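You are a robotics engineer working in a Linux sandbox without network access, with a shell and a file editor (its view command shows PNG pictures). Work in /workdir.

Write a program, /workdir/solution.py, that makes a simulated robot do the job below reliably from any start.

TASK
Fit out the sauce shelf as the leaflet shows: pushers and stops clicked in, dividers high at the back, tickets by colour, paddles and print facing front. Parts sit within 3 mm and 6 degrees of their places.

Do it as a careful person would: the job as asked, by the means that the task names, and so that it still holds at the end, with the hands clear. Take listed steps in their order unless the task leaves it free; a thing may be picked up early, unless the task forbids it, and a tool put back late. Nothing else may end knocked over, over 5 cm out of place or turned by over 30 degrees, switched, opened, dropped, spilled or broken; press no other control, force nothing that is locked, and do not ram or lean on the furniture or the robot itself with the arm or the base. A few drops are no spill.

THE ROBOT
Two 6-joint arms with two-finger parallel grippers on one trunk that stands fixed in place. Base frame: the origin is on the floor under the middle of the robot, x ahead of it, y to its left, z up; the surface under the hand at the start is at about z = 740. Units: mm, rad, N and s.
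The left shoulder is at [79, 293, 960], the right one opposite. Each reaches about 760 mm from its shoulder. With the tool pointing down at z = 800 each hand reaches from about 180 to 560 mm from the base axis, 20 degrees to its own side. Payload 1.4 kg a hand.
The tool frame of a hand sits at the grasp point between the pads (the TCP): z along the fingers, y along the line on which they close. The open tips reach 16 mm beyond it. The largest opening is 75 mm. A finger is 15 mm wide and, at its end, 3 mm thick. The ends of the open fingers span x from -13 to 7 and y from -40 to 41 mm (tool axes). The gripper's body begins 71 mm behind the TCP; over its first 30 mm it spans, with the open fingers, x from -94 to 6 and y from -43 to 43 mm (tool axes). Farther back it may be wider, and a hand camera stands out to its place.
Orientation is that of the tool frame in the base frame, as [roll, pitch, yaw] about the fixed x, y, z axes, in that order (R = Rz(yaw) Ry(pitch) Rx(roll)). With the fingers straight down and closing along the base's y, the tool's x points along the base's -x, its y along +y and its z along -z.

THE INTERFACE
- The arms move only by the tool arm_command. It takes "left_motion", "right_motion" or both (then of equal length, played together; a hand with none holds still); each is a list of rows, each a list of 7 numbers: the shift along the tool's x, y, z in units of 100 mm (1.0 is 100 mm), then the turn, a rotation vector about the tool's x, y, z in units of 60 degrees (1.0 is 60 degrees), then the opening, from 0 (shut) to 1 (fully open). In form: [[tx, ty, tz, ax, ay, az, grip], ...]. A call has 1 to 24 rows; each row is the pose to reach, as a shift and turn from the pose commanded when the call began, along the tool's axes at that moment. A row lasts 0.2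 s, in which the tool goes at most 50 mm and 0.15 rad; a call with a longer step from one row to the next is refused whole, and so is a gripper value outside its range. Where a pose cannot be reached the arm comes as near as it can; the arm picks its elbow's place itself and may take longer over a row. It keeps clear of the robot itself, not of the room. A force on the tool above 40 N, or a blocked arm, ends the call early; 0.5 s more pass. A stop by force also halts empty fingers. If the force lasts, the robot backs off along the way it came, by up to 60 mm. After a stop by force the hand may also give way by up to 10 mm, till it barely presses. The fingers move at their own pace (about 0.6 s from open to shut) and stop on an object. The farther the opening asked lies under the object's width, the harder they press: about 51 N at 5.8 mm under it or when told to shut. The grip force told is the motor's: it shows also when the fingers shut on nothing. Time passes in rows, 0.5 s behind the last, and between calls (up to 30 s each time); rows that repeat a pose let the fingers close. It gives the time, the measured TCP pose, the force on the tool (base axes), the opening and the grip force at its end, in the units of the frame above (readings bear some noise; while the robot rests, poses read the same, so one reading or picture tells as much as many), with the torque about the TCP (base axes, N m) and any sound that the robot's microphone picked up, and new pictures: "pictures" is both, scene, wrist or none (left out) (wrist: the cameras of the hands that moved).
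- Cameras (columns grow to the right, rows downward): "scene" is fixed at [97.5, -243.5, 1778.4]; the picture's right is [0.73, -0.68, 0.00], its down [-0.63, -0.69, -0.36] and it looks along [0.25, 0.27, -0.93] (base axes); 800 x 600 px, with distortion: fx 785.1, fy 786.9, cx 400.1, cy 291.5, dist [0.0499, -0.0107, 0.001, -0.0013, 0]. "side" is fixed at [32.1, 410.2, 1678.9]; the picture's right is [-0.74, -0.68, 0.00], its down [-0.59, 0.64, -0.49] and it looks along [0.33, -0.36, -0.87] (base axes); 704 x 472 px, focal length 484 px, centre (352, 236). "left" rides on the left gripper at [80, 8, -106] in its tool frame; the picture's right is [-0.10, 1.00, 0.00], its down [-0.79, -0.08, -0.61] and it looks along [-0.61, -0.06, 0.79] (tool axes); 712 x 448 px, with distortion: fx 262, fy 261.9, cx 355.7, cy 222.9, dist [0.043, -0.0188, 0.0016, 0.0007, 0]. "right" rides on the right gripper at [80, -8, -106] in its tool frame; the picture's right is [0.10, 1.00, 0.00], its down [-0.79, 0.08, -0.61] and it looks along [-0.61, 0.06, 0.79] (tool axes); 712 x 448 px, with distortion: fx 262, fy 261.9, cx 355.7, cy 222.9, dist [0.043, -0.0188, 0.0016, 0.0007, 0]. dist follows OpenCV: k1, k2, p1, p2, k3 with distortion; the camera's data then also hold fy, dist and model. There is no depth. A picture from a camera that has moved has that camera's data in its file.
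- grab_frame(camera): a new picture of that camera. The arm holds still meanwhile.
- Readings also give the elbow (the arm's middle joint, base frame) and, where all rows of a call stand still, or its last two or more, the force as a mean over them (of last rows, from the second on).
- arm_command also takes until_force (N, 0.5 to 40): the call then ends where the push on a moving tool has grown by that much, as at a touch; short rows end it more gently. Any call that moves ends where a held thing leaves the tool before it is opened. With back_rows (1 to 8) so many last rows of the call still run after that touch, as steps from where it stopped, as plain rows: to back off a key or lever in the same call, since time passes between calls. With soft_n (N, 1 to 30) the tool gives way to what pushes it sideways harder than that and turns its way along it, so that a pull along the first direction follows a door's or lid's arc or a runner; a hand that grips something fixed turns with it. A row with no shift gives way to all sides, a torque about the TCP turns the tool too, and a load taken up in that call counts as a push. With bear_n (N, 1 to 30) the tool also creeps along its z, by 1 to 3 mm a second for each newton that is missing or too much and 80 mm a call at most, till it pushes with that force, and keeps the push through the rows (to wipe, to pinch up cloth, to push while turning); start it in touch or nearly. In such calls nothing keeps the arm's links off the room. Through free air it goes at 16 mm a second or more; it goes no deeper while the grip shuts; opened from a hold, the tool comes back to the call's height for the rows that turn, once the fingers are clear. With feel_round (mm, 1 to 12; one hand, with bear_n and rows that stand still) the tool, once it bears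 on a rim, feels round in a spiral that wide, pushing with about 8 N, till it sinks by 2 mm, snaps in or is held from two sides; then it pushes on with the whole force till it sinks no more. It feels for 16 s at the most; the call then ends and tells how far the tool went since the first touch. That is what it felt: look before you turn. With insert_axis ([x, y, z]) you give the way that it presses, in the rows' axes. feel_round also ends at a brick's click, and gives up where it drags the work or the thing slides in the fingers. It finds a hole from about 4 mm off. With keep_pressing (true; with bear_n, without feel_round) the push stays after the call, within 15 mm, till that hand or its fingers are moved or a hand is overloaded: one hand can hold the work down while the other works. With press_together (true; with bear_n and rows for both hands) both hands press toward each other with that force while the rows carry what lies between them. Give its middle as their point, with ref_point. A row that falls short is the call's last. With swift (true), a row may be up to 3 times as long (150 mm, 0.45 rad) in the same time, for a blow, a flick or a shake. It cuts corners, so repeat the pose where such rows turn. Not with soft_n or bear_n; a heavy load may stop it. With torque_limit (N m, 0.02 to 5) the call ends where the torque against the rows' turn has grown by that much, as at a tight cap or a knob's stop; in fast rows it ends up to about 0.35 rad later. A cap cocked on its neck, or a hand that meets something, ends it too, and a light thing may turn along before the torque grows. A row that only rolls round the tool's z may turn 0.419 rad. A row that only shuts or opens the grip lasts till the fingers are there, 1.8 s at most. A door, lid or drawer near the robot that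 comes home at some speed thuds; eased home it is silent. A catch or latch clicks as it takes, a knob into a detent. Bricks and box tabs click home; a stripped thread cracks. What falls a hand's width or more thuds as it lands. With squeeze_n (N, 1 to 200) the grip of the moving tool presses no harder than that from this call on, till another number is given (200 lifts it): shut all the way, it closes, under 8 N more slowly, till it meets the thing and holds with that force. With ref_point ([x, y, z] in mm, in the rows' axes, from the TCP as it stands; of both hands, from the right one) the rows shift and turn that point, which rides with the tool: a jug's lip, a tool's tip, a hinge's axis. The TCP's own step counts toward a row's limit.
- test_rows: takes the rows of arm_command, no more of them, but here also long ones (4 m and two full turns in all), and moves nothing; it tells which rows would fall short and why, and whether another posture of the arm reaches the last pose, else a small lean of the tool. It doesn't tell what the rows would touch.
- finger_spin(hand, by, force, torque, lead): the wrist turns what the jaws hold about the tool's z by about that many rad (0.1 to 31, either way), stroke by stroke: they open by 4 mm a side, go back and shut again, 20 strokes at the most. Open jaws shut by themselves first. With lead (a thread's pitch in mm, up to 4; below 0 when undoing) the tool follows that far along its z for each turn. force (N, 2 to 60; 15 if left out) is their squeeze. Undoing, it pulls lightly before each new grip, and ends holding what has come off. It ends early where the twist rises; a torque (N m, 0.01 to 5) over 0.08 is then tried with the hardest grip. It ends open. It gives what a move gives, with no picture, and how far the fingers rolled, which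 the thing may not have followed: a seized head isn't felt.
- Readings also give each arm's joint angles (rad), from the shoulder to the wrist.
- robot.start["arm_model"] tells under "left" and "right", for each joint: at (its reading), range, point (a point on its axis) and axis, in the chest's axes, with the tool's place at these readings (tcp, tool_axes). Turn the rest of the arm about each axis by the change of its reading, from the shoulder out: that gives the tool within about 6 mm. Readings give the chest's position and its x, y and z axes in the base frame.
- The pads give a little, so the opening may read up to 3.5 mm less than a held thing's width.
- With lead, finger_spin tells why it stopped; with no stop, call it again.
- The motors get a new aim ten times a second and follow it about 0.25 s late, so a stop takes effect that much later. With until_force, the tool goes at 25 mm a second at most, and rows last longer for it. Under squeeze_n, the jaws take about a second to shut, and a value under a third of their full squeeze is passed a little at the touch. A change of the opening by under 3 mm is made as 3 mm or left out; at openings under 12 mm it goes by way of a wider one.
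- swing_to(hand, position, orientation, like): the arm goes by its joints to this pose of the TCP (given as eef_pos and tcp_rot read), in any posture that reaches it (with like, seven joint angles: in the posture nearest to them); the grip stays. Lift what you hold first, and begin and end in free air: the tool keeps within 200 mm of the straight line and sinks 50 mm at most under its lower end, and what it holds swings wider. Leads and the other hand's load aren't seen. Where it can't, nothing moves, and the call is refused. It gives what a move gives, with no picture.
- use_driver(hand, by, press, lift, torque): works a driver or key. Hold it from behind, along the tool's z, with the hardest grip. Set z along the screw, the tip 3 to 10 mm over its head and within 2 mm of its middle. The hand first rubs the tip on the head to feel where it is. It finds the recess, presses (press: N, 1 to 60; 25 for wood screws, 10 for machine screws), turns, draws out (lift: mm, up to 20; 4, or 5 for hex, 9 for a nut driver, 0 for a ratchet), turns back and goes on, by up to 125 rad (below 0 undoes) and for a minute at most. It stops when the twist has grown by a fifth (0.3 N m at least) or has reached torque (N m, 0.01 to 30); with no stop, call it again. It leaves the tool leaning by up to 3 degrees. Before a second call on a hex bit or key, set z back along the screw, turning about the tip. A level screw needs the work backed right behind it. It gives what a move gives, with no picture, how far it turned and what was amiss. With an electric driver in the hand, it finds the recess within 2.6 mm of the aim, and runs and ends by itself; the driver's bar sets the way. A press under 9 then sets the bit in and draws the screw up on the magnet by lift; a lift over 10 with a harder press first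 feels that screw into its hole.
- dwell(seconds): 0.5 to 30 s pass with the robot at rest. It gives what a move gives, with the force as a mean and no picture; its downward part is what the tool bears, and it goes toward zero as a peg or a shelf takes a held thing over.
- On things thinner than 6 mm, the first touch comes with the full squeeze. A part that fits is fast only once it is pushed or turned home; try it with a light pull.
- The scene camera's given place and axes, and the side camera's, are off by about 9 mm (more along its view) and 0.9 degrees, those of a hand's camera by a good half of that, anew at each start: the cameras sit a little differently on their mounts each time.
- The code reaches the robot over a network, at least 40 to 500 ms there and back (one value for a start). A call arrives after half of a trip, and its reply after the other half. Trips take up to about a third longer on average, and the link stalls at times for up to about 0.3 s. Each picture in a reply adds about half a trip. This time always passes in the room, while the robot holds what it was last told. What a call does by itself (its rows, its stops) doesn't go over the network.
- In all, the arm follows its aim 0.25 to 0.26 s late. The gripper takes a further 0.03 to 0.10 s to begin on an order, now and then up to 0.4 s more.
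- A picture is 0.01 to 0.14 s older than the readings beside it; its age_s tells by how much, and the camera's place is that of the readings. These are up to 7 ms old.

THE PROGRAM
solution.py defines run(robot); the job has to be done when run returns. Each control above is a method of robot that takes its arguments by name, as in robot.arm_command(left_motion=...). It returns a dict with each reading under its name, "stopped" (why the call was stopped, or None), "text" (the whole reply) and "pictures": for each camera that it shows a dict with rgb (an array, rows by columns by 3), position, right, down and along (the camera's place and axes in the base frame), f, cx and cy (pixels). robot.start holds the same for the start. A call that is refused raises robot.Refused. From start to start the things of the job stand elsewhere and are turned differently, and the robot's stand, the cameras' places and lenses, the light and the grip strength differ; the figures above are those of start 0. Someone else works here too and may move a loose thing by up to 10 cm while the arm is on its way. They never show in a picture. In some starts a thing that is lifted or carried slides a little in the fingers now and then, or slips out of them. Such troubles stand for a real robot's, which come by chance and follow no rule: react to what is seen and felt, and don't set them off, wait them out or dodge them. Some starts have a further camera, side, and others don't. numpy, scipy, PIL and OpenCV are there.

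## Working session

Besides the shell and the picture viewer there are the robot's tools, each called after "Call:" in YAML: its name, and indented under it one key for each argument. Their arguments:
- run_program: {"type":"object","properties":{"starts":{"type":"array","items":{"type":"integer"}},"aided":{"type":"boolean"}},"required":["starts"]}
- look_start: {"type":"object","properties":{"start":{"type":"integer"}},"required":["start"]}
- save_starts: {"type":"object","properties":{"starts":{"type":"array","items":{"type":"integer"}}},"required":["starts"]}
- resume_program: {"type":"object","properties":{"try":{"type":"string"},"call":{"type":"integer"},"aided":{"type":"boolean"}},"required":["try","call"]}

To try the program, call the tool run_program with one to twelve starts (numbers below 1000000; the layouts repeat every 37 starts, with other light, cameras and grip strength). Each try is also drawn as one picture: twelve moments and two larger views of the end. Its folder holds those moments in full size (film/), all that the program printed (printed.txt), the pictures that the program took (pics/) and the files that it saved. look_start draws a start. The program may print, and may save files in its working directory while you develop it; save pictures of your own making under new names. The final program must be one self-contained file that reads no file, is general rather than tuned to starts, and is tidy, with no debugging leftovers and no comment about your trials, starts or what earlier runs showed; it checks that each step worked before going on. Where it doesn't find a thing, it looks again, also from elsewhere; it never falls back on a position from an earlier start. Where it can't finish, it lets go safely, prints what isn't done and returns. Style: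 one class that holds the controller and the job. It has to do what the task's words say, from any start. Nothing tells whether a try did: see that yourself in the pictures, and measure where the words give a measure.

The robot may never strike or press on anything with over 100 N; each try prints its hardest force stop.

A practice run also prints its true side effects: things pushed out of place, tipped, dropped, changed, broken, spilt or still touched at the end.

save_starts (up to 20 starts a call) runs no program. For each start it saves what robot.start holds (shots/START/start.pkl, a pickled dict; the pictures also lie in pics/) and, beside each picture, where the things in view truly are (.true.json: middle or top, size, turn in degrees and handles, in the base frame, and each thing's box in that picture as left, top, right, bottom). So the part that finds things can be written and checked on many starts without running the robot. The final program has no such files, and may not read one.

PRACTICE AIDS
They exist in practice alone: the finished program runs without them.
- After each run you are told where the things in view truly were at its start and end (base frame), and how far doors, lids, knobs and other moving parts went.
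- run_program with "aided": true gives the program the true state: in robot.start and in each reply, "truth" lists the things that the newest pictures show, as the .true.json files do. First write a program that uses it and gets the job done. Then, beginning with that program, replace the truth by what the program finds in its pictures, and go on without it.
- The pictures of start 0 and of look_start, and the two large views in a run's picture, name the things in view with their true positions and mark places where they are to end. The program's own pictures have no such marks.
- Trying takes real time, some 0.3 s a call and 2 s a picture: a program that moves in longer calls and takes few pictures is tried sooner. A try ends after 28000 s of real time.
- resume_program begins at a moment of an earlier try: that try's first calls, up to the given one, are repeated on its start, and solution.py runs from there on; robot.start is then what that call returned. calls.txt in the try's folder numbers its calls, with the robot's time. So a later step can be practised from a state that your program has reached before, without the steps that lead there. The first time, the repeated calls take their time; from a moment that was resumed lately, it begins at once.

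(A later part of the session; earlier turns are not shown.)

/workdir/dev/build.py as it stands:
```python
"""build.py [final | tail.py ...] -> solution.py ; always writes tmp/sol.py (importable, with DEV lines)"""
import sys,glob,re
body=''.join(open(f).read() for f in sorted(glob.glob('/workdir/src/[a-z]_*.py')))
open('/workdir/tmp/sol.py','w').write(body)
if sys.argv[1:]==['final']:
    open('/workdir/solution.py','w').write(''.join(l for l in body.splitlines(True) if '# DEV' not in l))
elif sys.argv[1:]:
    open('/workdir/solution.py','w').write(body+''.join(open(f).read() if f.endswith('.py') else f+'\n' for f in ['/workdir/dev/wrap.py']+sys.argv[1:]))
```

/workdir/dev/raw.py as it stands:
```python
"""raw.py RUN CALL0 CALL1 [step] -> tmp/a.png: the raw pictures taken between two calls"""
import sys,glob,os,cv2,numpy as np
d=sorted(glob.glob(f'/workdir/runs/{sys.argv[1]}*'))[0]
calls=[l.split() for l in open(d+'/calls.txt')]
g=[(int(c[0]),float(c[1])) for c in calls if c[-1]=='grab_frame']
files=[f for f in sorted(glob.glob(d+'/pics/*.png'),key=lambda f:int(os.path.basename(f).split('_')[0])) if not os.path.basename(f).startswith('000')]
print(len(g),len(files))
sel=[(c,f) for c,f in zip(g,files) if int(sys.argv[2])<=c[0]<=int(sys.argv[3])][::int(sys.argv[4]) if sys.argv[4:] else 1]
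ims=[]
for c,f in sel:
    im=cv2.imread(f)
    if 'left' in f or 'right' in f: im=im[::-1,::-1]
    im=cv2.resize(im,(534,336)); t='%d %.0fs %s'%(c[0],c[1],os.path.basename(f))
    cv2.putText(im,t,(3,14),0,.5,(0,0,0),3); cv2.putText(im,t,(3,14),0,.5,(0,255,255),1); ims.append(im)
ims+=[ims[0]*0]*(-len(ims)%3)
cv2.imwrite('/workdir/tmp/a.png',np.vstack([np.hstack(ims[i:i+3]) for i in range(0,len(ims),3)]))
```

View /workdir/tmp/a.png

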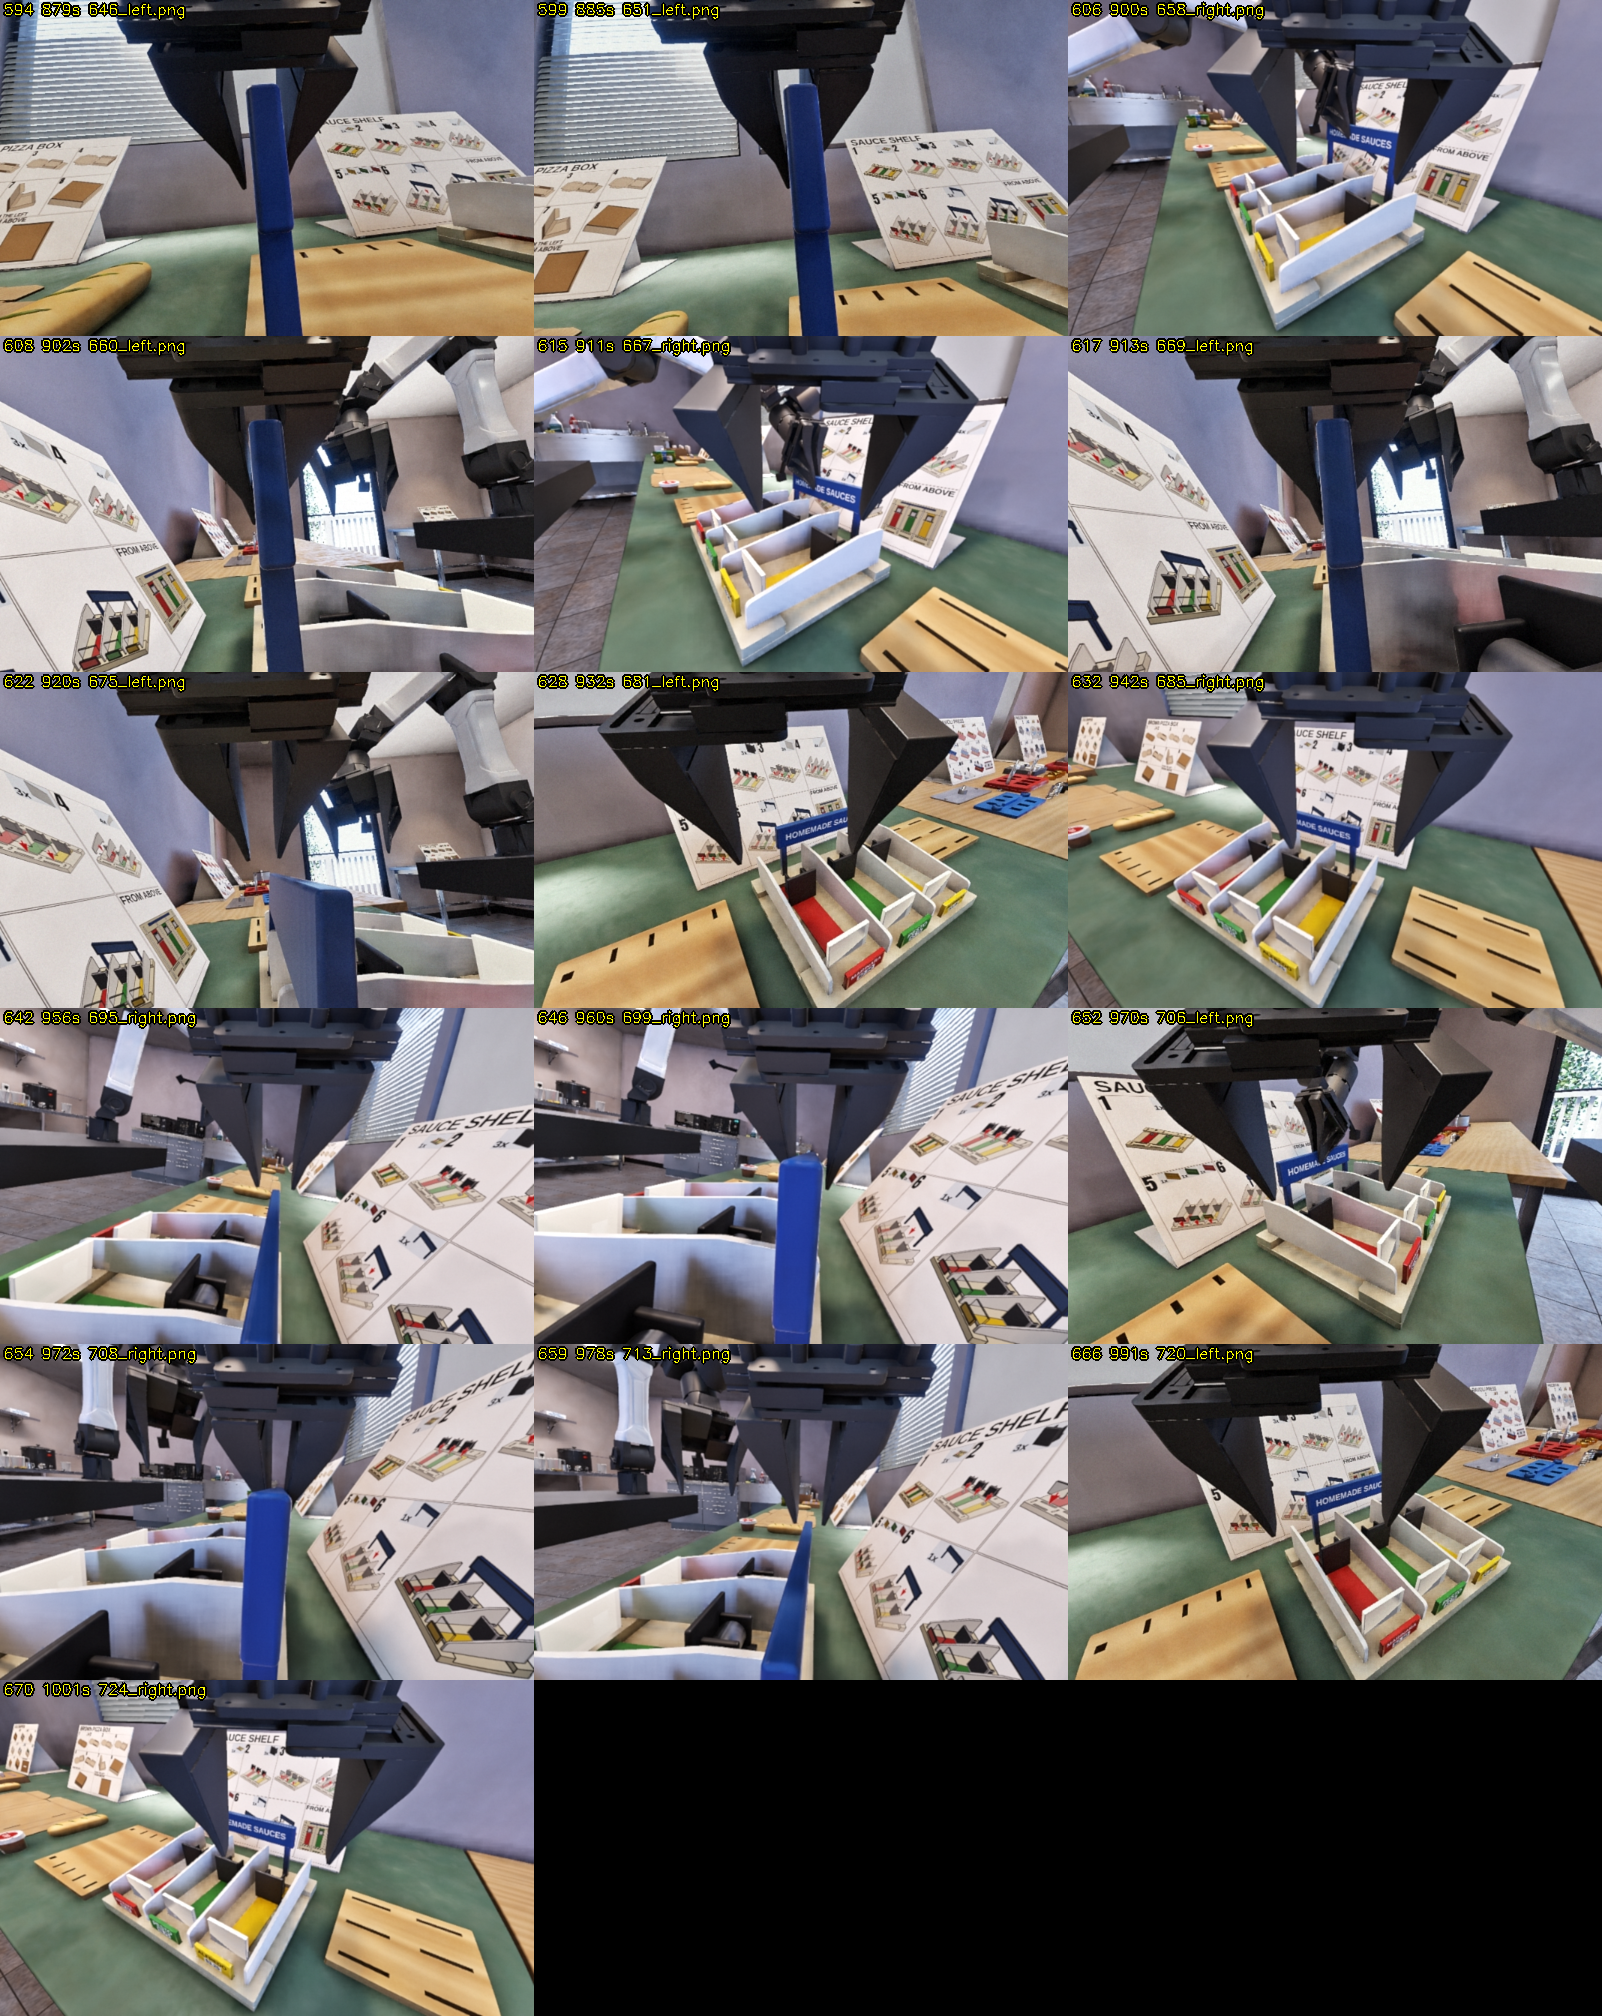

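```bash
cd /workdir && python dev/build.py final && cmp solution.py tmp/final_069.py && cmp solution.py runs/069_start11118/solution.py && echo same; ls -d runs/*_start111{06,26,27,28,29,30,31,32,33,34,35,36} 2>/dev/null
```

```text
same
```

Call:
run_program:
  starts: [11106,11126,11127,11128,11129,11130,11131,11132,11133,11134,11135,11136]

```text
start 11106: the program ran to its end; ended at 1066 s after 665 calls; force stops 0; side effects: none; picture: runs/071_start11106/film.png
truly, at the start (base frame, mm): lane divider middle [400.0, 231.0, 775.0], turned -90.0 degrees; lane divider middle [400.0, 273.0, 775.0], turned -90.0 degrees; lane divider middle [400.0, 315.0, 775.0], turned -90.0 degrees; lane divider middle [400.0, 357.0, 775.0], turned -90.0 degrees; marinara ticket middle [465.0, -333.0, 758.0], turned -90.0 degrees; pesto ticket middle [525.0, -333.0, 758.0], turned -90.0 degrees; alfredo ticket middle [405.0, -333.0, 758.0], turned -90.0 degrees; header sign middle [400.0, 403.0, 800.0], turned 0.0 degrees; pusher middle [330.0, -209.0, 769.0], turned -90.0 degrees; front stop middle [405.0, -237.0, 766.0], turned -90.0 degrees; pusher middle [241.0, -276.0, 769.0], turned -105.0 degrees; front stop middle [465.0, -237.0, 766.0], turned -90.0 degrees; pusher middle [248.0, -380.0, 769.0], turned -110.0 degrees; front stop middle [525.0, -237.0, 766.0], turned -90.0 degrees; sauce shelf middle [410.0, 10.0, 752.0], turned -90.0 degrees; punch carrier middle [445.0, -735.0, 751.0], turned -90.0 degrees
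truly, at the end (base frame, mm): lane divider middle [439.0, -122.0, 785.0], turned -90.0 degrees; lane divider middle [441.0, -33.0, 785.0], turned -90.0 degrees; lane divider middle [441.0, 54.0, 785.0], turned -90.0 degrees; lane divider middle [441.0, 142.0, 785.0], turned -90.0 degrees; marinara ticket middle [335.0, 99.0, 768.0], turned -91.0 degrees; pesto ticket middle [335.0, 11.0, 768.0], turned -91.0 degrees; alfredo ticket middle [334.0, -77.0, 768.0], turned -90.0 degrees; header sign middle [542.0, 10.0, 810.0], turned -90.0 degrees; pusher middle [487.0, 98.0, 783.0], turned -91.0 degrees; front stop middle [362.0, 11.0, 776.0], turned -91.0 degrees; pusher middle [486.0, 10.0, 783.0], turned -91.0 degrees; front stop middle [363.0, 99.0, 776.0], turned -91.0 degrees; pusher middle [486.0, -78.0, 783.0], turned -91.0 degrees; front stop middle [361.0, -77.0, 776.0], turned -91.0 degrees; sealed dip cup middle [285.0, 548.0, 760.0], turned -90.0 degrees; frozen spinach stromboli middle [425.0, 548.0, 756.0], turned -93.0 degrees

start 11126: the program ran to its end; ended at 945 s after 614 calls; force stops 0; side effects: none; picture: runs/071_start11126/film.png
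truly, at the start (base frame, mm): lane divider middle [500.0, 181.0, 775.0], turned -90.0 degrees; lane divider middle [500.0, 223.0, 775.0], turned -90.0 degrees; lane divider middle [500.0, 265.0, 775.0], turned -90.0 degrees; lane divider middle [500.0, 307.0, 775.0], turned -90.0 degrees; marinara ticket middle [565.0, -383.0, 758.0], turned -90.0 degrees; pesto ticket middle [625.0, -383.0, 758.0], turned -90.0 degrees; alfredo ticket middle [505.0, -383.0, 758.0], turned -90.0 degrees; header sign middle [500.0, 353.0, 800.0], turned 0.0 degrees; pusher middle [343.0, -255.0, 769.0], turned -62.0 degrees; front stop middle [505.0, -287.0, 766.0], turned -90.0 degrees; pusher middle [432.0, -275.0, 769.0], turned -118.0 degrees; front stop middle [565.0, -287.0, 766.0], turned -90.0 degrees; pusher middle [357.0, -401.0, 769.0], turned -75.0 degrees; front stop middle [625.0, -287.0, 766.0], turned -90.0 degrees; sealed dip cup middle [385.0, 498.0, 760.0], turned -90.0 degrees; frozen spinach stromboli middle [525.0, 498.0, 756.0], turned -93.0 degrees
truly, at the end (base frame, mm): lane divider middle [503.0, -173.0, 785.0], turned -91.0 degrees; lane divider middle [505.0, -85.0, 785.0], turned -91.0 degrees; lane divider middle [506.0, 3.0, 785.0], turned -91.0 degrees; lane divider middle [508.0, 91.0, 785.0], turned -91.0 degrees; marinara ticket middle [401.0, 48.0, 768.0], turned -91.0 degrees; pesto ticket middle [400.0, -40.0, 768.0], turned -91.0 degrees; alfredo ticket middle [398.0, -128.0, 768.0], turned -91.0 degrees; header sign middle [607.0, -42.0, 810.0], turned -91.0 degrees; pusher middle [552.0, -42.0, 783.0], turned -91.0 degrees; front stop middle [428.0, 48.0, 776.0], turned -91.0 degrees; pusher middle [553.0, 46.0, 783.0], turned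 -92.0 degrees; front stop middle [427.0, -40.0, 776.0], turned -91.0 degrees; pusher middle [550.0, -130.0, 783.0], turned -91.0 degrees; front stop middle [426.0, -128.0, 776.0], turned -91.0 degrees; sealed dip cup middle [385.0, 498.0, 760.0], turned -90.0 degrees; brown pizza box left front ear middle [354.0, 648.0, 741.0], turned to 0.0 degrees (shut 90.0, open 0.0)
truly, parts that move: brown pizza box left front ear turns from 90 (shut) to 0 (open) degrees: 0 at the start, 0 to 0 on the way, 0 at the end

start 11127: the program ran to its end; ended at 948 s after 627 calls; force stops 0; side effects: none; picture: runs/071_start11127/film.png
truly, at the start (base frame, mm): lane divider middle [450.0, 231.0, 775.0], turned -90.0 degrees; lane divider middle [450.0, 273.0, 775.0], turned -90.0 degrees; lane divider middle [450.0, 315.0, 775.0], turned -90.0 degrees; lane divider middle [450.0, 357.0, 775.0], turned -90.0 degrees; marinara ticket middle [515.0, -333.0, 758.0], turned -90.0 degrees; pesto ticket middle [575.0, -333.0, 758.0], turned -90.0 degrees; alfredo ticket middle [455.0, -333.0, 758.0], turned -90.0 degrees; header sign middle [450.0, 403.0, 800.0], turned 0.0 degrees; pusher middle [310.0, -206.0, 759.0], turned -168.0 degrees; front stop middle [455.0, -237.0, 766.0], turned -90.0 degrees; pusher middle [300.0, -289.0, 769.0], turned -109.0 degrees; front stop middle [515.0, -237.0, 766.0], turned -90.0 degrees; pusher middle [357.0, -382.0, 769.0], turned -87.0 degrees; front stop middle [575.0, -237.0, 766.0], turned -90.0 degrees; sauce shelf middle [460.0, 10.0, 752.0], turned -90.0 degrees; punch carrier middle [495.0, -735.0, 751.0], turned -90.0 degrees
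truly, at the end (base frame, mm): lane divider middle [459.0, -121.0, 785.0], turned -90.0 degrees; lane divider middle [459.0, -34.0, 785.0], turned -90.0 degrees; lane divider middle [459.0, 54.0, 785.0], turned -90.0 degrees; lane divider middle [459.0, 142.0, 785.0], turned -90.0 degrees; marinara ticket middle [353.0, 97.0, 768.0], turned -90.0 degrees; pesto ticket middle [353.0, 10.0, 768.0], turned -90.0 degrees; alfredo ticket middle [353.0, -79.0, 768.0], turned -90.0 degrees; header sign middle [560.0, 10.0, 810.0], turned -90.0 degrees; pusher middle [505.0, -78.0, 783.0], turned -90.0 degrees; front stop middle [381.0, 98.0, 776.0], turned -90.0 degrees; pusher middle [505.0, 10.0, 783.0], turned -91.0 degrees; front stop middle [381.0, 10.0, 776.0], turned -90.0 degrees; pusher middle [505.0, 98.0, 783.0], turned -90.0 degrees; front stop middle [381.0, -78.0, 776.0], turned -90.0 degrees; sealed dip cup middle [335.0, 548.0, 760.0], turned -90.0 degrees; frozen spinach stromboli middle [475.0, 548.0, 756.0], turned -93.0 degrees
truly, parts that move: brown pizza box left front ear turns from 90 (shut) to 0 (open) degrees: 0 at the start, 0 to 0 on the way, 0 at the end

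start 11128: the program ran to its end; ended at 985 s after 707 calls; force stops 0; side effects: none; picture: runs/071_start11128/film.png
truly, at the start (base frame, mm): lane divider middle [450.0, 181.0, 775.0], turned -90.0 degrees; lane divider middle [450.0, 223.0, 775.0], turned -90.0 degrees; lane divider middle [450.0, 265.0, 775.0], turned -90.0 degrees; lane divider middle [450.0, 307.0, 775.0], turned -90.0 degrees; marinara ticket middle [515.0, -383.0, 758.0], turned -90.0 degrees; pesto ticket middle [575.0, -383.0, 758.0], turned -90.0 degrees; alfredo ticket middle [455.0, -383.0, 758.0], turned -90.0 degrees; header sign middle [450.0, 353.0, 800.0], turned 0.0 degrees; pusher middle [361.0, -236.0, 759.0], turned 17.0 degrees; front stop middle [455.0, -287.0, 766.0], turned -90.0 degrees; pusher middle [306.0, -343.0, 759.0], turned -67.0 degrees; front stop middle [515.0, -287.0, 766.0], turned -90.0 degrees; pusher middle [317.0, -431.0, 769.0], turned -100.0 degrees; front stop middle [575.0, -287.0, 766.0], turned -90.0 degrees; sealed dip cup middle [335.0, 498.0, 760.0], turned -90.0 degrees; frozen spinach stromboli middle [475.0, 498.0, 756.0], turned -93.0 degrees
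truly, at the end (base frame, mm): lane divider middle [459.0, -172.0, 785.0], turned -90.0 degrees; lane divider middle [459.0, -84.0, 785.0], turned -90.0 degrees; lane divider middle [459.0, 4.0, 785.0], turned -90.0 degrees; lane divider middle [460.0, 92.0, 785.0], turned -90.0 degrees; marinara ticket middle [353.0, 48.0, 768.0], turned -90.0 degrees; pesto ticket middle [353.0, -41.0, 768.0], turned -90.0 degrees; alfredo ticket middle [353.0, -128.0, 768.0], turned -90.0 degrees; header sign middle [561.0, -41.0, 810.0], turned -90.0 degrees; pusher middle [505.0, -40.0, 783.0], turned -90.0 degrees; front stop middle [381.0, 48.0, 776.0], turned -90.0 degrees; pusher middle [505.0, -128.0, 783.0], turned -90.0 degrees; front stop middle [381.0, -40.0, 776.0], turned -90.0 degrees; pusher middle [505.0, 48.0, 783.0], turned -90.0 degrees; front stop middle [381.0, -128.0, 776.0], turned -90.0 degrees; sealed dip cup middle [335.0, 498.0, 760.0], turned -90.0 degrees; brown pizza box left front ear middle [304.0, 648.0, 741.0], turned to 0.0 degrees (shut 90.0, open 0.0)
truly, parts that move: brown pizza box left front ear turns from 90 (shut) to 0 (open) degrees: 0 at the start, 0 to 0 on the way, 0 at the end

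start 11129: the program ran to its end; ended at 1074 s after 769 calls; force stops 0; side effects: none; picture: runs/071_start11129/film.png
truly, at the start (base frame, mm): lane divider middle [550.0, 231.0, 775.0], turned -90.0 degrees; lane divider middle [550.0, 273.0, 775.0], turned -90.0 degrees; lane divider middle [550.0, 315.0, 775.0], turned -90.0 degrees; lane divider middle [550.0, 357.0, 775.0], turned -90.0 degrees; marinara ticket middle [615.0, -333.0, 758.0], turned -90.0 degrees; pesto ticket middle [675.0, -333.0, 758.0], turned -90.0 degrees; alfredo ticket middle [555.0, -333.0, 758.0], turned -90.0 degrees; header sign middle [550.0, 403.0, 800.0], turned 0.0 degrees; pusher middle [418.0, -218.0, 759.0], turned 24.0 degrees; front stop middle [555.0, -237.0, 766.0], turned -90.0 degrees; pusher middle [427.0, -302.0, 759.0], turned -11.0 degrees; front stop middle [615.0, -237.0, 766.0], turned -90.0 degrees; pusher middle [457.0, -379.0, 759.0], turned -105.0 degrees; front stop middle [675.0, -237.0, 766.0], turned -90.0 degrees; sealed dip cup middle [435.0, 548.0, 760.0], turned -90.0 degrees; brown pizza box left front ear middle [404.0, 698.0, 741.0], turned to 0.0 degrees (shut 90.0, open 0.0)
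truly, at the end (base frame, mm): lane divider middle [550.0, -122.0, 785.0], turned -90.0 degrees; lane divider middle [550.0, -34.0, 785.0], turned -90.0 degrees; lane divider middle [550.0, 53.0, 785.0], turned -90.0 degrees; lane divider middle [549.0, 141.0, 785.0], turned -90.0 degrees; marinara ticket middle [443.0, 97.0, 768.0], turned -90.0 degrees; pesto ticket middle [444.0, 9.0, 768.0], turned -90.0 degrees; alfredo ticket middle [444.0, -78.0, 768.0], turned -90.0 degrees; header sign middle [651.0, 10.0, 810.0], turned -90.0 degrees; pusher middle [596.0, -78.0, 783.0], turned -90.0 degrees; front stop middle [471.0, 97.0, 776.0], turned -90.0 degrees; pusher middle [595.0, 98.0, 783.0], turned -90.0 degrees; front stop middle [471.0, 9.0, 776.0], turned -90.0 degrees; pusher middle [596.0, 10.0, 783.0], turned -92.0 degrees; front stop middle [471.0, -79.0, 776.0], turned -90.0 degrees; sealed dip cup middle [435.0, 548.0, 760.0], turned -90.0 degrees; brown pizza box inner wall middle [530.0, 645.0, 741.0], turned to 0.0 degrees (shut 90.0, open 0.0)
truly, parts that move: brown pizza box left front ear turns from 90 (shut) to 0 (open) degrees: 0 at the start, 0 to 0 on the way, 0 at the end; brown pizza box inner wall turns from 90 (shut) to 0 (open) degrees: 0 at the start, 0 to 0 on the way, 0 at the end

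start 11130: the program ran to its end; ended at 1076 s after 654 calls; force stops 0; side effects: none; picture: runs/071_start11130/film.png
truly, at the start (base frame, mm): lane divider middle [450.0, 281.0, 775.0], turned -90.0 degrees; lane divider middle [450.0, 323.0, 775.0], turned -90.0 degrees; lane divider middle [450.0, 365.0, 775.0], turned -90.0 degrees; lane divider middle [450.0, 407.0, 775.0], turned -90.0 degrees; marinara ticket middle [515.0, -283.0, 758.0], turned -90.0 degrees; pesto ticket middle [575.0, -283.0, 758.0], turned -90.0 degrees; alfredo ticket middle [455.0, -283.0, 758.0], turned -90.0 degrees; header sign middle [450.0, 453.0, 800.0], turned 0.0 degrees; pusher middle [364.0, -152.0, 769.0], turned -98.0 degrees; front stop middle [455.0, -187.0, 766.0], turned -90.0 degrees; pusher middle [298.0, -259.0, 769.0], turned -80.0 degrees; front stop middle [515.0, -187.0, 766.0], turned -90.0 degrees; pusher middle [375.0, -297.0, 759.0], turned -106.0 degrees; front stop middle [575.0, -187.0, 766.0], turned -90.0 degrees; sauce shelf middle [460.0, 60.0, 752.0], turned -90.0 degrees; punch carrier middle [495.0, -685.0, 751.0], turned -90.0 degrees
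truly, at the end (base frame, mm): lane divider middle [459.0, -71.0, 785.0], turned -90.0 degrees; lane divider middle [460.0, 16.0, 785.0], turned -90.0 degrees; lane divider middle [459.0, 104.0, 785.0], turned -90.0 degrees; lane divider middle [460.0, 191.0, 785.0], turned -90.0 degrees; marinara ticket middle [353.0, 147.0, 768.0], turned -90.0 degrees; pesto ticket middle [353.0, 59.0, 768.0], turned -90.0 degrees; alfredo ticket middle [353.0, -28.0, 768.0], turned -90.0 degrees; header sign middle [561.0, 60.0, 810.0], turned -90.0 degrees; pusher middle [505.0, 148.0, 783.0], turned -91.0 degrees; front stop middle [381.0, 148.0, 776.0], turned -90.0 degrees; pusher middle [505.0, 60.0, 783.0], turned -90.0 degrees; front stop middle [381.0, 60.0, 776.0], turned -90.0 degrees; pusher middle [505.0, -28.0, 783.0], turned -90.0 degrees; front stop middle [381.0, -28.0, 776.0], turned -90.0 degrees; sealed dip cup middle [335.0, 598.0, 760.0], turned -90.0 degrees; frozen spinach stromboli middle [475.0, 598.0, 756.0], turned -93.0 degrees

start 11131: the program ran to its end; ended at 1075 s after 661 calls; force stops 0; side effects: none; picture: runs/071_start11131/film.png
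truly, at the start (base frame, mm): lane divider middle [500.0, 181.0, 775.0], turned -90.0 degrees; lane divider middle [500.0, 223.0, 775.0], turned -90.0 degrees; lane divider middle [500.0, 265.0, 775.0], turned -90.0 degrees; lane divider middle [500.0, 307.0, 775.0], turned -90.0 degrees; marinara ticket middle [565.0, -383.0, 758.0], turned -90.0 degrees; pesto ticket middle [625.0, -383.0, 758.0], turned -90.0 degrees; alfredo ticket middle [505.0, -383.0, 758.0], turned -90.0 degrees; header sign middle [500.0, 353.0, 800.0], turned 0.0 degrees; pusher middle [387.0, -245.0, 769.0], turned -87.0 degrees; front stop middle [505.0, -287.0, 766.0], turned -90.0 degrees; pusher middle [357.0, -331.0, 759.0], turned 166.0 degrees; front stop middle [565.0, -287.0, 766.0], turned -90.0 degrees; pusher middle [343.0, -425.0, 769.0], turned -79.0 degrees; front stop middle [625.0, -287.0, 766.0], turned -90.0 degrees; sealed dip cup middle [385.0, 498.0, 760.0], turned -90.0 degrees; frozen spinach stromboli middle [525.0, 498.0, 756.0], turned -93.0 degrees
truly, at the end (base frame, mm): lane divider middle [504.0, -171.0, 785.0], turned -91.0 degrees; lane divider middle [505.0, -83.0, 785.0], turned -91.0 degrees; lane divider middle [506.0, 4.0, 785.0], turned -91.0 degrees; lane divider middle [507.0, 93.0, 785.0], turned -91.0 degrees; marinara ticket middle [400.0, 49.0, 768.0], turned -91.0 degrees; pesto ticket middle [399.0, -39.0, 768.0], turned -91.0 degrees; alfredo ticket middle [398.0, -126.0, 768.0], turned -91.0 degrees; header sign middle [606.0, -41.0, 810.0], turned -91.0 degrees; pusher middle [552.0, 48.0, 783.0], turned -92.0 degrees; front stop middle [428.0, 49.0, 776.0], turned -91.0 degrees; pusher middle [550.0, -128.0, 783.0], turned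 -91.0 degrees; front stop middle [427.0, -39.0, 776.0], turned -91.0 degrees; pusher middle [551.0, -40.0, 783.0], turned -91.0 degrees; front stop middle [426.0, -127.0, 776.0], turned -91.0 degrees; sealed dip cup middle [385.0, 498.0, 760.0], turned -90.0 degrees; brown pizza box left front ear middle [354.0, 648.0, 741.0], turned to 0.0 degrees (shut 90.0, open 0.0)
truly, parts that move: brown pizza box left front ear turns from 90 (shut) to 0 (open) degrees: 0 at the start, 0 to 0 on the way, 0 at the end; brown pizza box inner wall turns from 90 (shut) to 0 (open) degrees: 0 at the start, 0 to 0 on the way, 0 at the end

start 11132: the program ran to its end; ended at 1327 s after 767 calls; force stops 0; side effects: none; picture: runs/071_start11132/film.png
truly, at the start (base frame, mm): lane divider middle [500.0, 231.0, 775.0], turned -90.0 degrees; lane divider middle [500.0, 273.0, 775.0], turned -90.0 degrees; lane divider middle [500.0, 315.0, 775.0], turned -90.0 degrees; lane divider middle [500.0, 357.0, 775.0], turned -90.0 degrees; marinara ticket middle [565.0, -333.0, 758.0], turned -90.0 degrees; pesto ticket middle [625.0, -333.0, 758.0], turned -90.0 degrees; alfredo ticket middle [505.0, -333.0, 758.0], turned -90.0 degrees; header sign middle [500.0, 403.0, 800.0], turned 0.0 degrees; pusher middle [394.0, -218.0, 769.0], turned -97.0 degrees; front stop middle [505.0, -237.0, 766.0], turned -90.0 degrees; pusher middle [412.0, -298.0, 769.0], turned -82.0 degrees; front stop middle [565.0, -237.0, 766.0], turned -90.0 degrees; pusher middle [337.0, -325.0, 769.0], turned -96.0 degrees; front stop middle [625.0, -237.0, 766.0], turned -90.0 degrees; sealed dip cup middle [385.0, 548.0, 760.0], turned -90.0 degrees; frozen spinach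 stromboli middle [525.0, 548.0, 756.0], turned -93.0 degrees
truly, at the end (base frame, mm): lane divider middle [505.0, -122.0, 785.0], turned -89.0 degrees; lane divider middle [504.0, -34.0, 785.0], turned -89.0 degrees; lane divider middle [502.0, 53.0, 785.0], turned -89.0 degrees; lane divider middle [501.0, 141.0, 785.0], turned -89.0 degrees; marinara ticket middle [396.0, 95.0, 768.0], turned -89.0 degrees; pesto ticket middle [397.0, 7.0, 768.0], turned -89.0 degrees; alfredo ticket middle [398.0, -80.0, 768.0], turned -89.0 degrees; header sign middle [604.0, 11.0, 810.0], turned -89.0 degrees; pusher middle [548.0, 98.0, 783.0], turned -90.0 degrees; front stop middle [423.0, 96.0, 776.0], turned -90.0 degrees; pusher middle [549.0, 10.0, 783.0], turned -90.0 degrees; front stop middle [425.0, 8.0, 776.0], turned -90.0 degrees; pusher middle [550.0, -78.0, 783.0], turned -90.0 degrees; front stop middle [426.0, -80.0, 776.0], turned -89.0 degrees; sealed dip cup middle [385.0, 548.0, 760.0], turned -90.0 degrees; brown pizza box left front ear middle [354.0, 698.0, 741.0], turned to 0.0 degrees (shut 90.0, open 0.0)
truly, parts that move: brown pizza box left front ear turns from 90 (shut) to 0 (open) degrees: 0 at the start, 0 to 0 on the way, 0 at the end
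Mishap: the pusher doesn't go in
Mishap: the pusher doesn't go in

start 11133: the program ran to its end; ended at 966 s after 707 calls; force stops 0; side effects: none; picture: runs/071_start11133/film.png
truly, at the start (base frame, mm): lane divider middle [500.0, 181.0, 775.0], turned -90.0 degrees; lane divider middle [500.0, 223.0, 775.0], turned -90.0 degrees; lane divider middle [500.0, 265.0, 775.0], turned -90.0 degrees; lane divider middle [500.0, 307.0, 775.0], turned -90.0 degrees; marinara ticket middle [565.0, -383.0, 758.0], turned -90.0 degrees; pesto ticket middle [625.0, -383.0, 758.0], turned -90.0 degrees; alfredo ticket middle [505.0, -383.0, 758.0], turned -90.0 degrees; header sign middle [500.0, 353.0, 800.0], turned 0.0 degrees; pusher middle [384.0, -263.0, 759.0], turned -112.0 degrees; front stop middle [505.0, -287.0, 766.0], turned -90.0 degrees; pusher middle [361.0, -338.0, 769.0], turned -91.0 degrees; front stop middle [565.0, -287.0, 766.0], turned -90.0 degrees; pusher middle [398.0, -423.0, 759.0], turned 119.0 degrees; front stop middle [625.0, -287.0, 766.0], turned -90.0 degrees; sauce shelf middle [510.0, -40.0, 752.0], turned -90.0 degrees
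truly, at the end (base frame, mm): lane divider middle [499.0, -171.0, 785.0], turned -91.0 degrees; lane divider middle [500.0, -83.0, 785.0], turned -91.0 degrees; lane divider middle [502.0, 4.0, 785.0], turned -91.0 degrees; lane divider middle [503.0, 92.0, 785.0], turned -91.0 degrees; marinara ticket middle [397.0, 50.0, 768.0], turned -91.0 degrees; pesto ticket middle [395.0, -38.0, 768.0], turned -91.0 degrees; alfredo ticket middle [394.0, -126.0, 768.0], turned -91.0 degrees; header sign middle [602.0, -42.0, 810.0], turned -91.0 degrees; pusher middle [547.0, -41.0, 783.0], turned -91.0 degrees; front stop middle [424.0, 50.0, 776.0], turned -91.0 degrees; pusher middle [549.0, 48.0, 783.0], turned -92.0 degrees; front stop middle [423.0, -38.0, 776.0], turned -91.0 degrees; pusher middle [546.0, -128.0, 783.0], turned -91.0 degrees; front stop middle [421.0, -126.0, 776.0], turned -91.0 degrees; sealed dip cup middle [385.0, 498.0, 760.0], turned -90.0 degrees; brown pizza box left front ear middle [354.0, 648.0, 741.0], turned to 0.0 degrees (shut 90.0, open 0.0)
truly, parts that move: brown pizza box left front ear turns from 90 (shut) to 0 (open) degrees: 0 at the start, 0 to 0 on the way, 0 at the end

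start 11134: the program ran to its end; ended at 849 s after 620 calls; force stops 0; side effects: none; picture: runs/071_start11134/film.png
truly, at the start (base frame, mm): lane divider middle [450.0, 131.0, 775.0], turned -90.0 degrees; lane divider middle [450.0, 173.0, 775.0], turned -90.0 degrees; lane divider middle [450.0, 215.0, 775.0], turned -90.0 degrees; lane divider middle [450.0, 257.0, 775.0], turned -90.0 degrees; marinara ticket middle [515.0, -433.0, 758.0], turned -90.0 degrees; pesto ticket middle [575.0, -433.0, 758.0], turned -90.0 degrees; alfredo ticket middle [455.0, -433.0, 758.0], turned -90.0 degrees; header sign middle [450.0, 303.0, 800.0], turned 0.0 degrees; pusher middle [364.0, -306.0, 759.0], turned -144.0 degrees; front stop middle [455.0, -337.0, 766.0], turned -90.0 degrees; pusher middle [341.0, -400.0, 769.0], turned -91.0 degrees; front stop middle [515.0, -337.0, 766.0], turned -90.0 degrees; pusher middle [321.0, -484.0, 759.0], turned 44.0 degrees; front stop middle [575.0, -337.0, 766.0], turned -90.0 degrees; sealed dip cup middle [335.0, 448.0, 760.0], turned -90.0 degrees; frozen spinach stromboli middle [475.0, 448.0, 756.0], turned -93.0 degrees
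truly, at the end (base frame, mm): lane divider middle [460.0, -222.0, 785.0], turned -90.0 degrees; lane divider middle [460.0, -134.0, 785.0], turned -90.0 degrees; lane divider middle [459.0, -46.0, 785.0], turned -90.0 degrees; lane divider middle [460.0, 42.0, 785.0], turned -90.0 degrees; marinara ticket middle [353.0, -3.0, 768.0], turned -90.0 degrees; pesto ticket middle [353.0, -91.0, 768.0], turned -90.0 degrees; alfredo ticket middle [353.0, -178.0, 768.0], turned -90.0 degrees; header sign middle [561.0, -91.0, 810.0], turned -90.0 degrees; pusher middle [505.0, -90.0, 783.0], turned -90.0 degrees; front stop middle [381.0, -2.0, 776.0], turned -90.0 degrees; pusher middle [505.0, -2.0, 783.0], turned -90.0 degrees; front stop middle [381.0, -90.0, 776.0], turned -90.0 degrees; pusher middle [505.0, -178.0, 783.0], turned -90.0 degrees; front stop middle [381.0, -178.0, 776.0], turned -90.0 degrees; sealed dip cup middle [335.0, 448.0, 760.0], turned -90.0 degrees; brown pizza box left front ear middle [304.0, 598.0, 741.0], turned to 0.0 degrees (shut 90.0, open 0.0)
truly, parts that move: brown pizza box left front ear turns from 90 (shut) to 0 (open) degrees: 0 at the start, 0 to 0 on the way, 0 at the end

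start 11135: the program ran to its end; ended at 1231 s after 720 calls; force stops 0; side effects: none; picture: runs/071_start11135/film.png
truly, at the start (base frame, mm): lane divider middle [500.0, 281.0, 775.0], turned -90.0 degrees; lane divider middle [500.0, 323.0, 775.0], turned -90.0 degrees; lane divider middle [500.0, 365.0, 775.0], turned -90.0 degrees; lane divider middle [500.0, 407.0, 775.0], turned -90.0 degrees; marinara ticket middle [565.0, -283.0, 758.0], turned -90.0 degrees; pesto ticket middle [625.0, -283.0, 758.0], turned -90.0 degrees; alfredo ticket middle [505.0, -283.0, 758.0], turned -90.0 degrees; header sign middle [500.0, 453.0, 800.0], turned 0.0 degrees; pusher middle [361.0, -159.0, 769.0], turned -74.0 degrees; front stop middle [505.0, -187.0, 766.0], turned -90.0 degrees; pusher middle [429.0, -230.0, 769.0], turned -92.0 degrees; front stop middle [565.0, -187.0, 766.0], turned -90.0 degrees; pusher middle [395.0, -314.0, 769.0], turned -60.0 degrees; front stop middle [625.0, -187.0, 766.0], turned -90.0 degrees; sauce shelf middle [510.0, 60.0, 752.0], turned -90.0 degrees; punch carrier middle [545.0, -685.0, 751.0], turned -90.0 degrees
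truly, at the end (base frame, mm): lane divider middle [506.0, -72.0, 785.0], turned -89.0 degrees; lane divider middle [505.0, 16.0, 785.0], turned -89.0 degrees; lane divider middle [504.0, 104.0, 785.0], turned -89.0 degrees; lane divider middle [502.0, 191.0, 785.0], turned -89.0 degrees; marinara ticket middle [397.0, 146.0, 768.0], turned -89.0 degrees; pesto ticket middle [398.0, 58.0, 768.0], turned -89.0 degrees; alfredo ticket middle [400.0, -30.0, 768.0], turned -89.0 degrees; header sign middle [605.0, 61.0, 810.0], turned -89.0 degrees; pusher middle [549.0, 148.0, 783.0], turned -89.0 degrees; front stop middle [425.0, 147.0, 776.0], turned -90.0 degrees; pusher middle [550.0, 60.0, 783.0], turned -89.0 degrees; front stop middle [426.0, 59.0, 776.0], turned -89.0 degrees; pusher middle [552.0, -28.0, 783.0], turned -89.0 degrees; front stop middle [427.0, -29.0, 776.0], turned -89.0 degrees; sealed dip cup middle [385.0, 598.0, 760.0], turned -90.0 degrees; frozen spinach stromboli middle [525.0, 598.0, 756.0], turned -93.0 degrees
truly, parts that move: brown pizza box left front ear turns from 90 (shut) to 0 (open) degrees: 0 at the start, 0 to 0 on the way, 0 at the end

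start 11136: the program ran to its end; ended at 1203 s after 691 calls; force stops 0; side effects: none; picture: runs/071_start11136/film.png
truly, at the start (base frame, mm): lane divider middle [500.0, 181.0, 775.0], turned -90.0 degrees; lane divider middle [500.0, 223.0, 775.0], turned -90.0 degrees; lane divider middle [500.0, 265.0, 775.0], turned -90.0 degrees; lane divider middle [500.0, 307.0, 775.0], turned -90.0 degrees; marinara ticket middle [565.0, -383.0, 758.0], turned -90.0 degrees; pesto ticket middle [625.0, -383.0, 758.0], turned -90.0 degrees; alfredo ticket middle [505.0, -383.0, 758.0], turned -90.0 degrees; header sign middle [500.0, 353.0, 800.0], turned 0.0 degrees; pusher middle [413.0, -248.0, 759.0], turned 14.0 degrees; front stop middle [505.0, -287.0, 766.0], turned -90.0 degrees; pusher middle [366.0, -332.0, 769.0], turned -78.0 degrees; front stop middle [565.0, -287.0, 766.0], turned -90.0 degrees; pusher middle [377.0, -412.0, 759.0], turned -113.0 degrees; front stop middle [625.0, -287.0, 766.0], turned -90.0 degrees; sauce shelf middle [510.0, -40.0, 752.0], turned -90.0 degrees
truly, at the end (base frame, mm): lane divider middle [499.0, -170.0, 785.0], turned -91.0 degrees; lane divider middle [500.0, -82.0, 785.0], turned -91.0 degrees; lane divider middle [501.0, 5.0, 785.0], turned -91.0 degrees; lane divider middle [502.0, 93.0, 785.0], turned -91.0 degrees; marinara ticket middle [395.0, 51.0, 768.0], turned -91.0 degrees; pesto ticket middle [394.0, -37.0, 768.0], turned -91.0 degrees; alfredo ticket middle [393.0, -126.0, 768.0], turned -91.0 degrees; header sign middle [601.0, -40.0, 810.0], turned -91.0 degrees; pusher middle [545.0, -127.0, 783.0], turned -91.0 degrees; front stop middle [423.0, 51.0, 776.0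], turned -91.0 degrees; pusher middle [547.0, 49.0, 783.0], turned -91.0 degrees; front stop middle [422.0, -37.0, 776.0], turned -91.0 degrees; pusher middle [546.0, -39.0, 783.0], turned -91.0 degrees; front stop middle [421.0, -125.0, 776.0], turned -91.0 degrees; sealed dip cup middle [385.0, 498.0, 760.0], turned -90.0 degrees; brown pizza box left front ear middle [354.0, 648.0, 741.0], turned to 0.0 degrees (shut 90.0, open 0.0)
truly, parts that move: brown pizza box left front ear turns from 90 (shut) to 0 (open) degrees: 0 at the start, 0 to 0 on the way, 0 at the end
```

```bash
cd /workdir; grep grab_frame runs/071_start11132/calls.txt | awk '{printf "%s ",$1}'; echo; python dev/raw.py 071_start11132 95 340 3
```

```text
3 5 7 10 13 16 19 24 27 30 33 36 39 42 45 51 58 61 64 67 70 73 81 86 91 96 107 112 116 121 126 138 143 147 152 157 167 177 187 197 207 225 235 245 255 265 275 293 303 307 312 317 329 334 339 344 349 361 366 370 375 380 392 397 401 408 413 423 429 433 438 444 446 455 457 462 468 472 477 483 485 494 496 501 507 512 517 523 525 532 534 539 545 549 555 561 563 570 572 577 583 587 596 601 611 616 621 626 631 636 646 651 656 661 666 671 681 686 692 696 702 709 711 720 722 727 733 737 742 747 750 753 756 762 766 
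135 135
```

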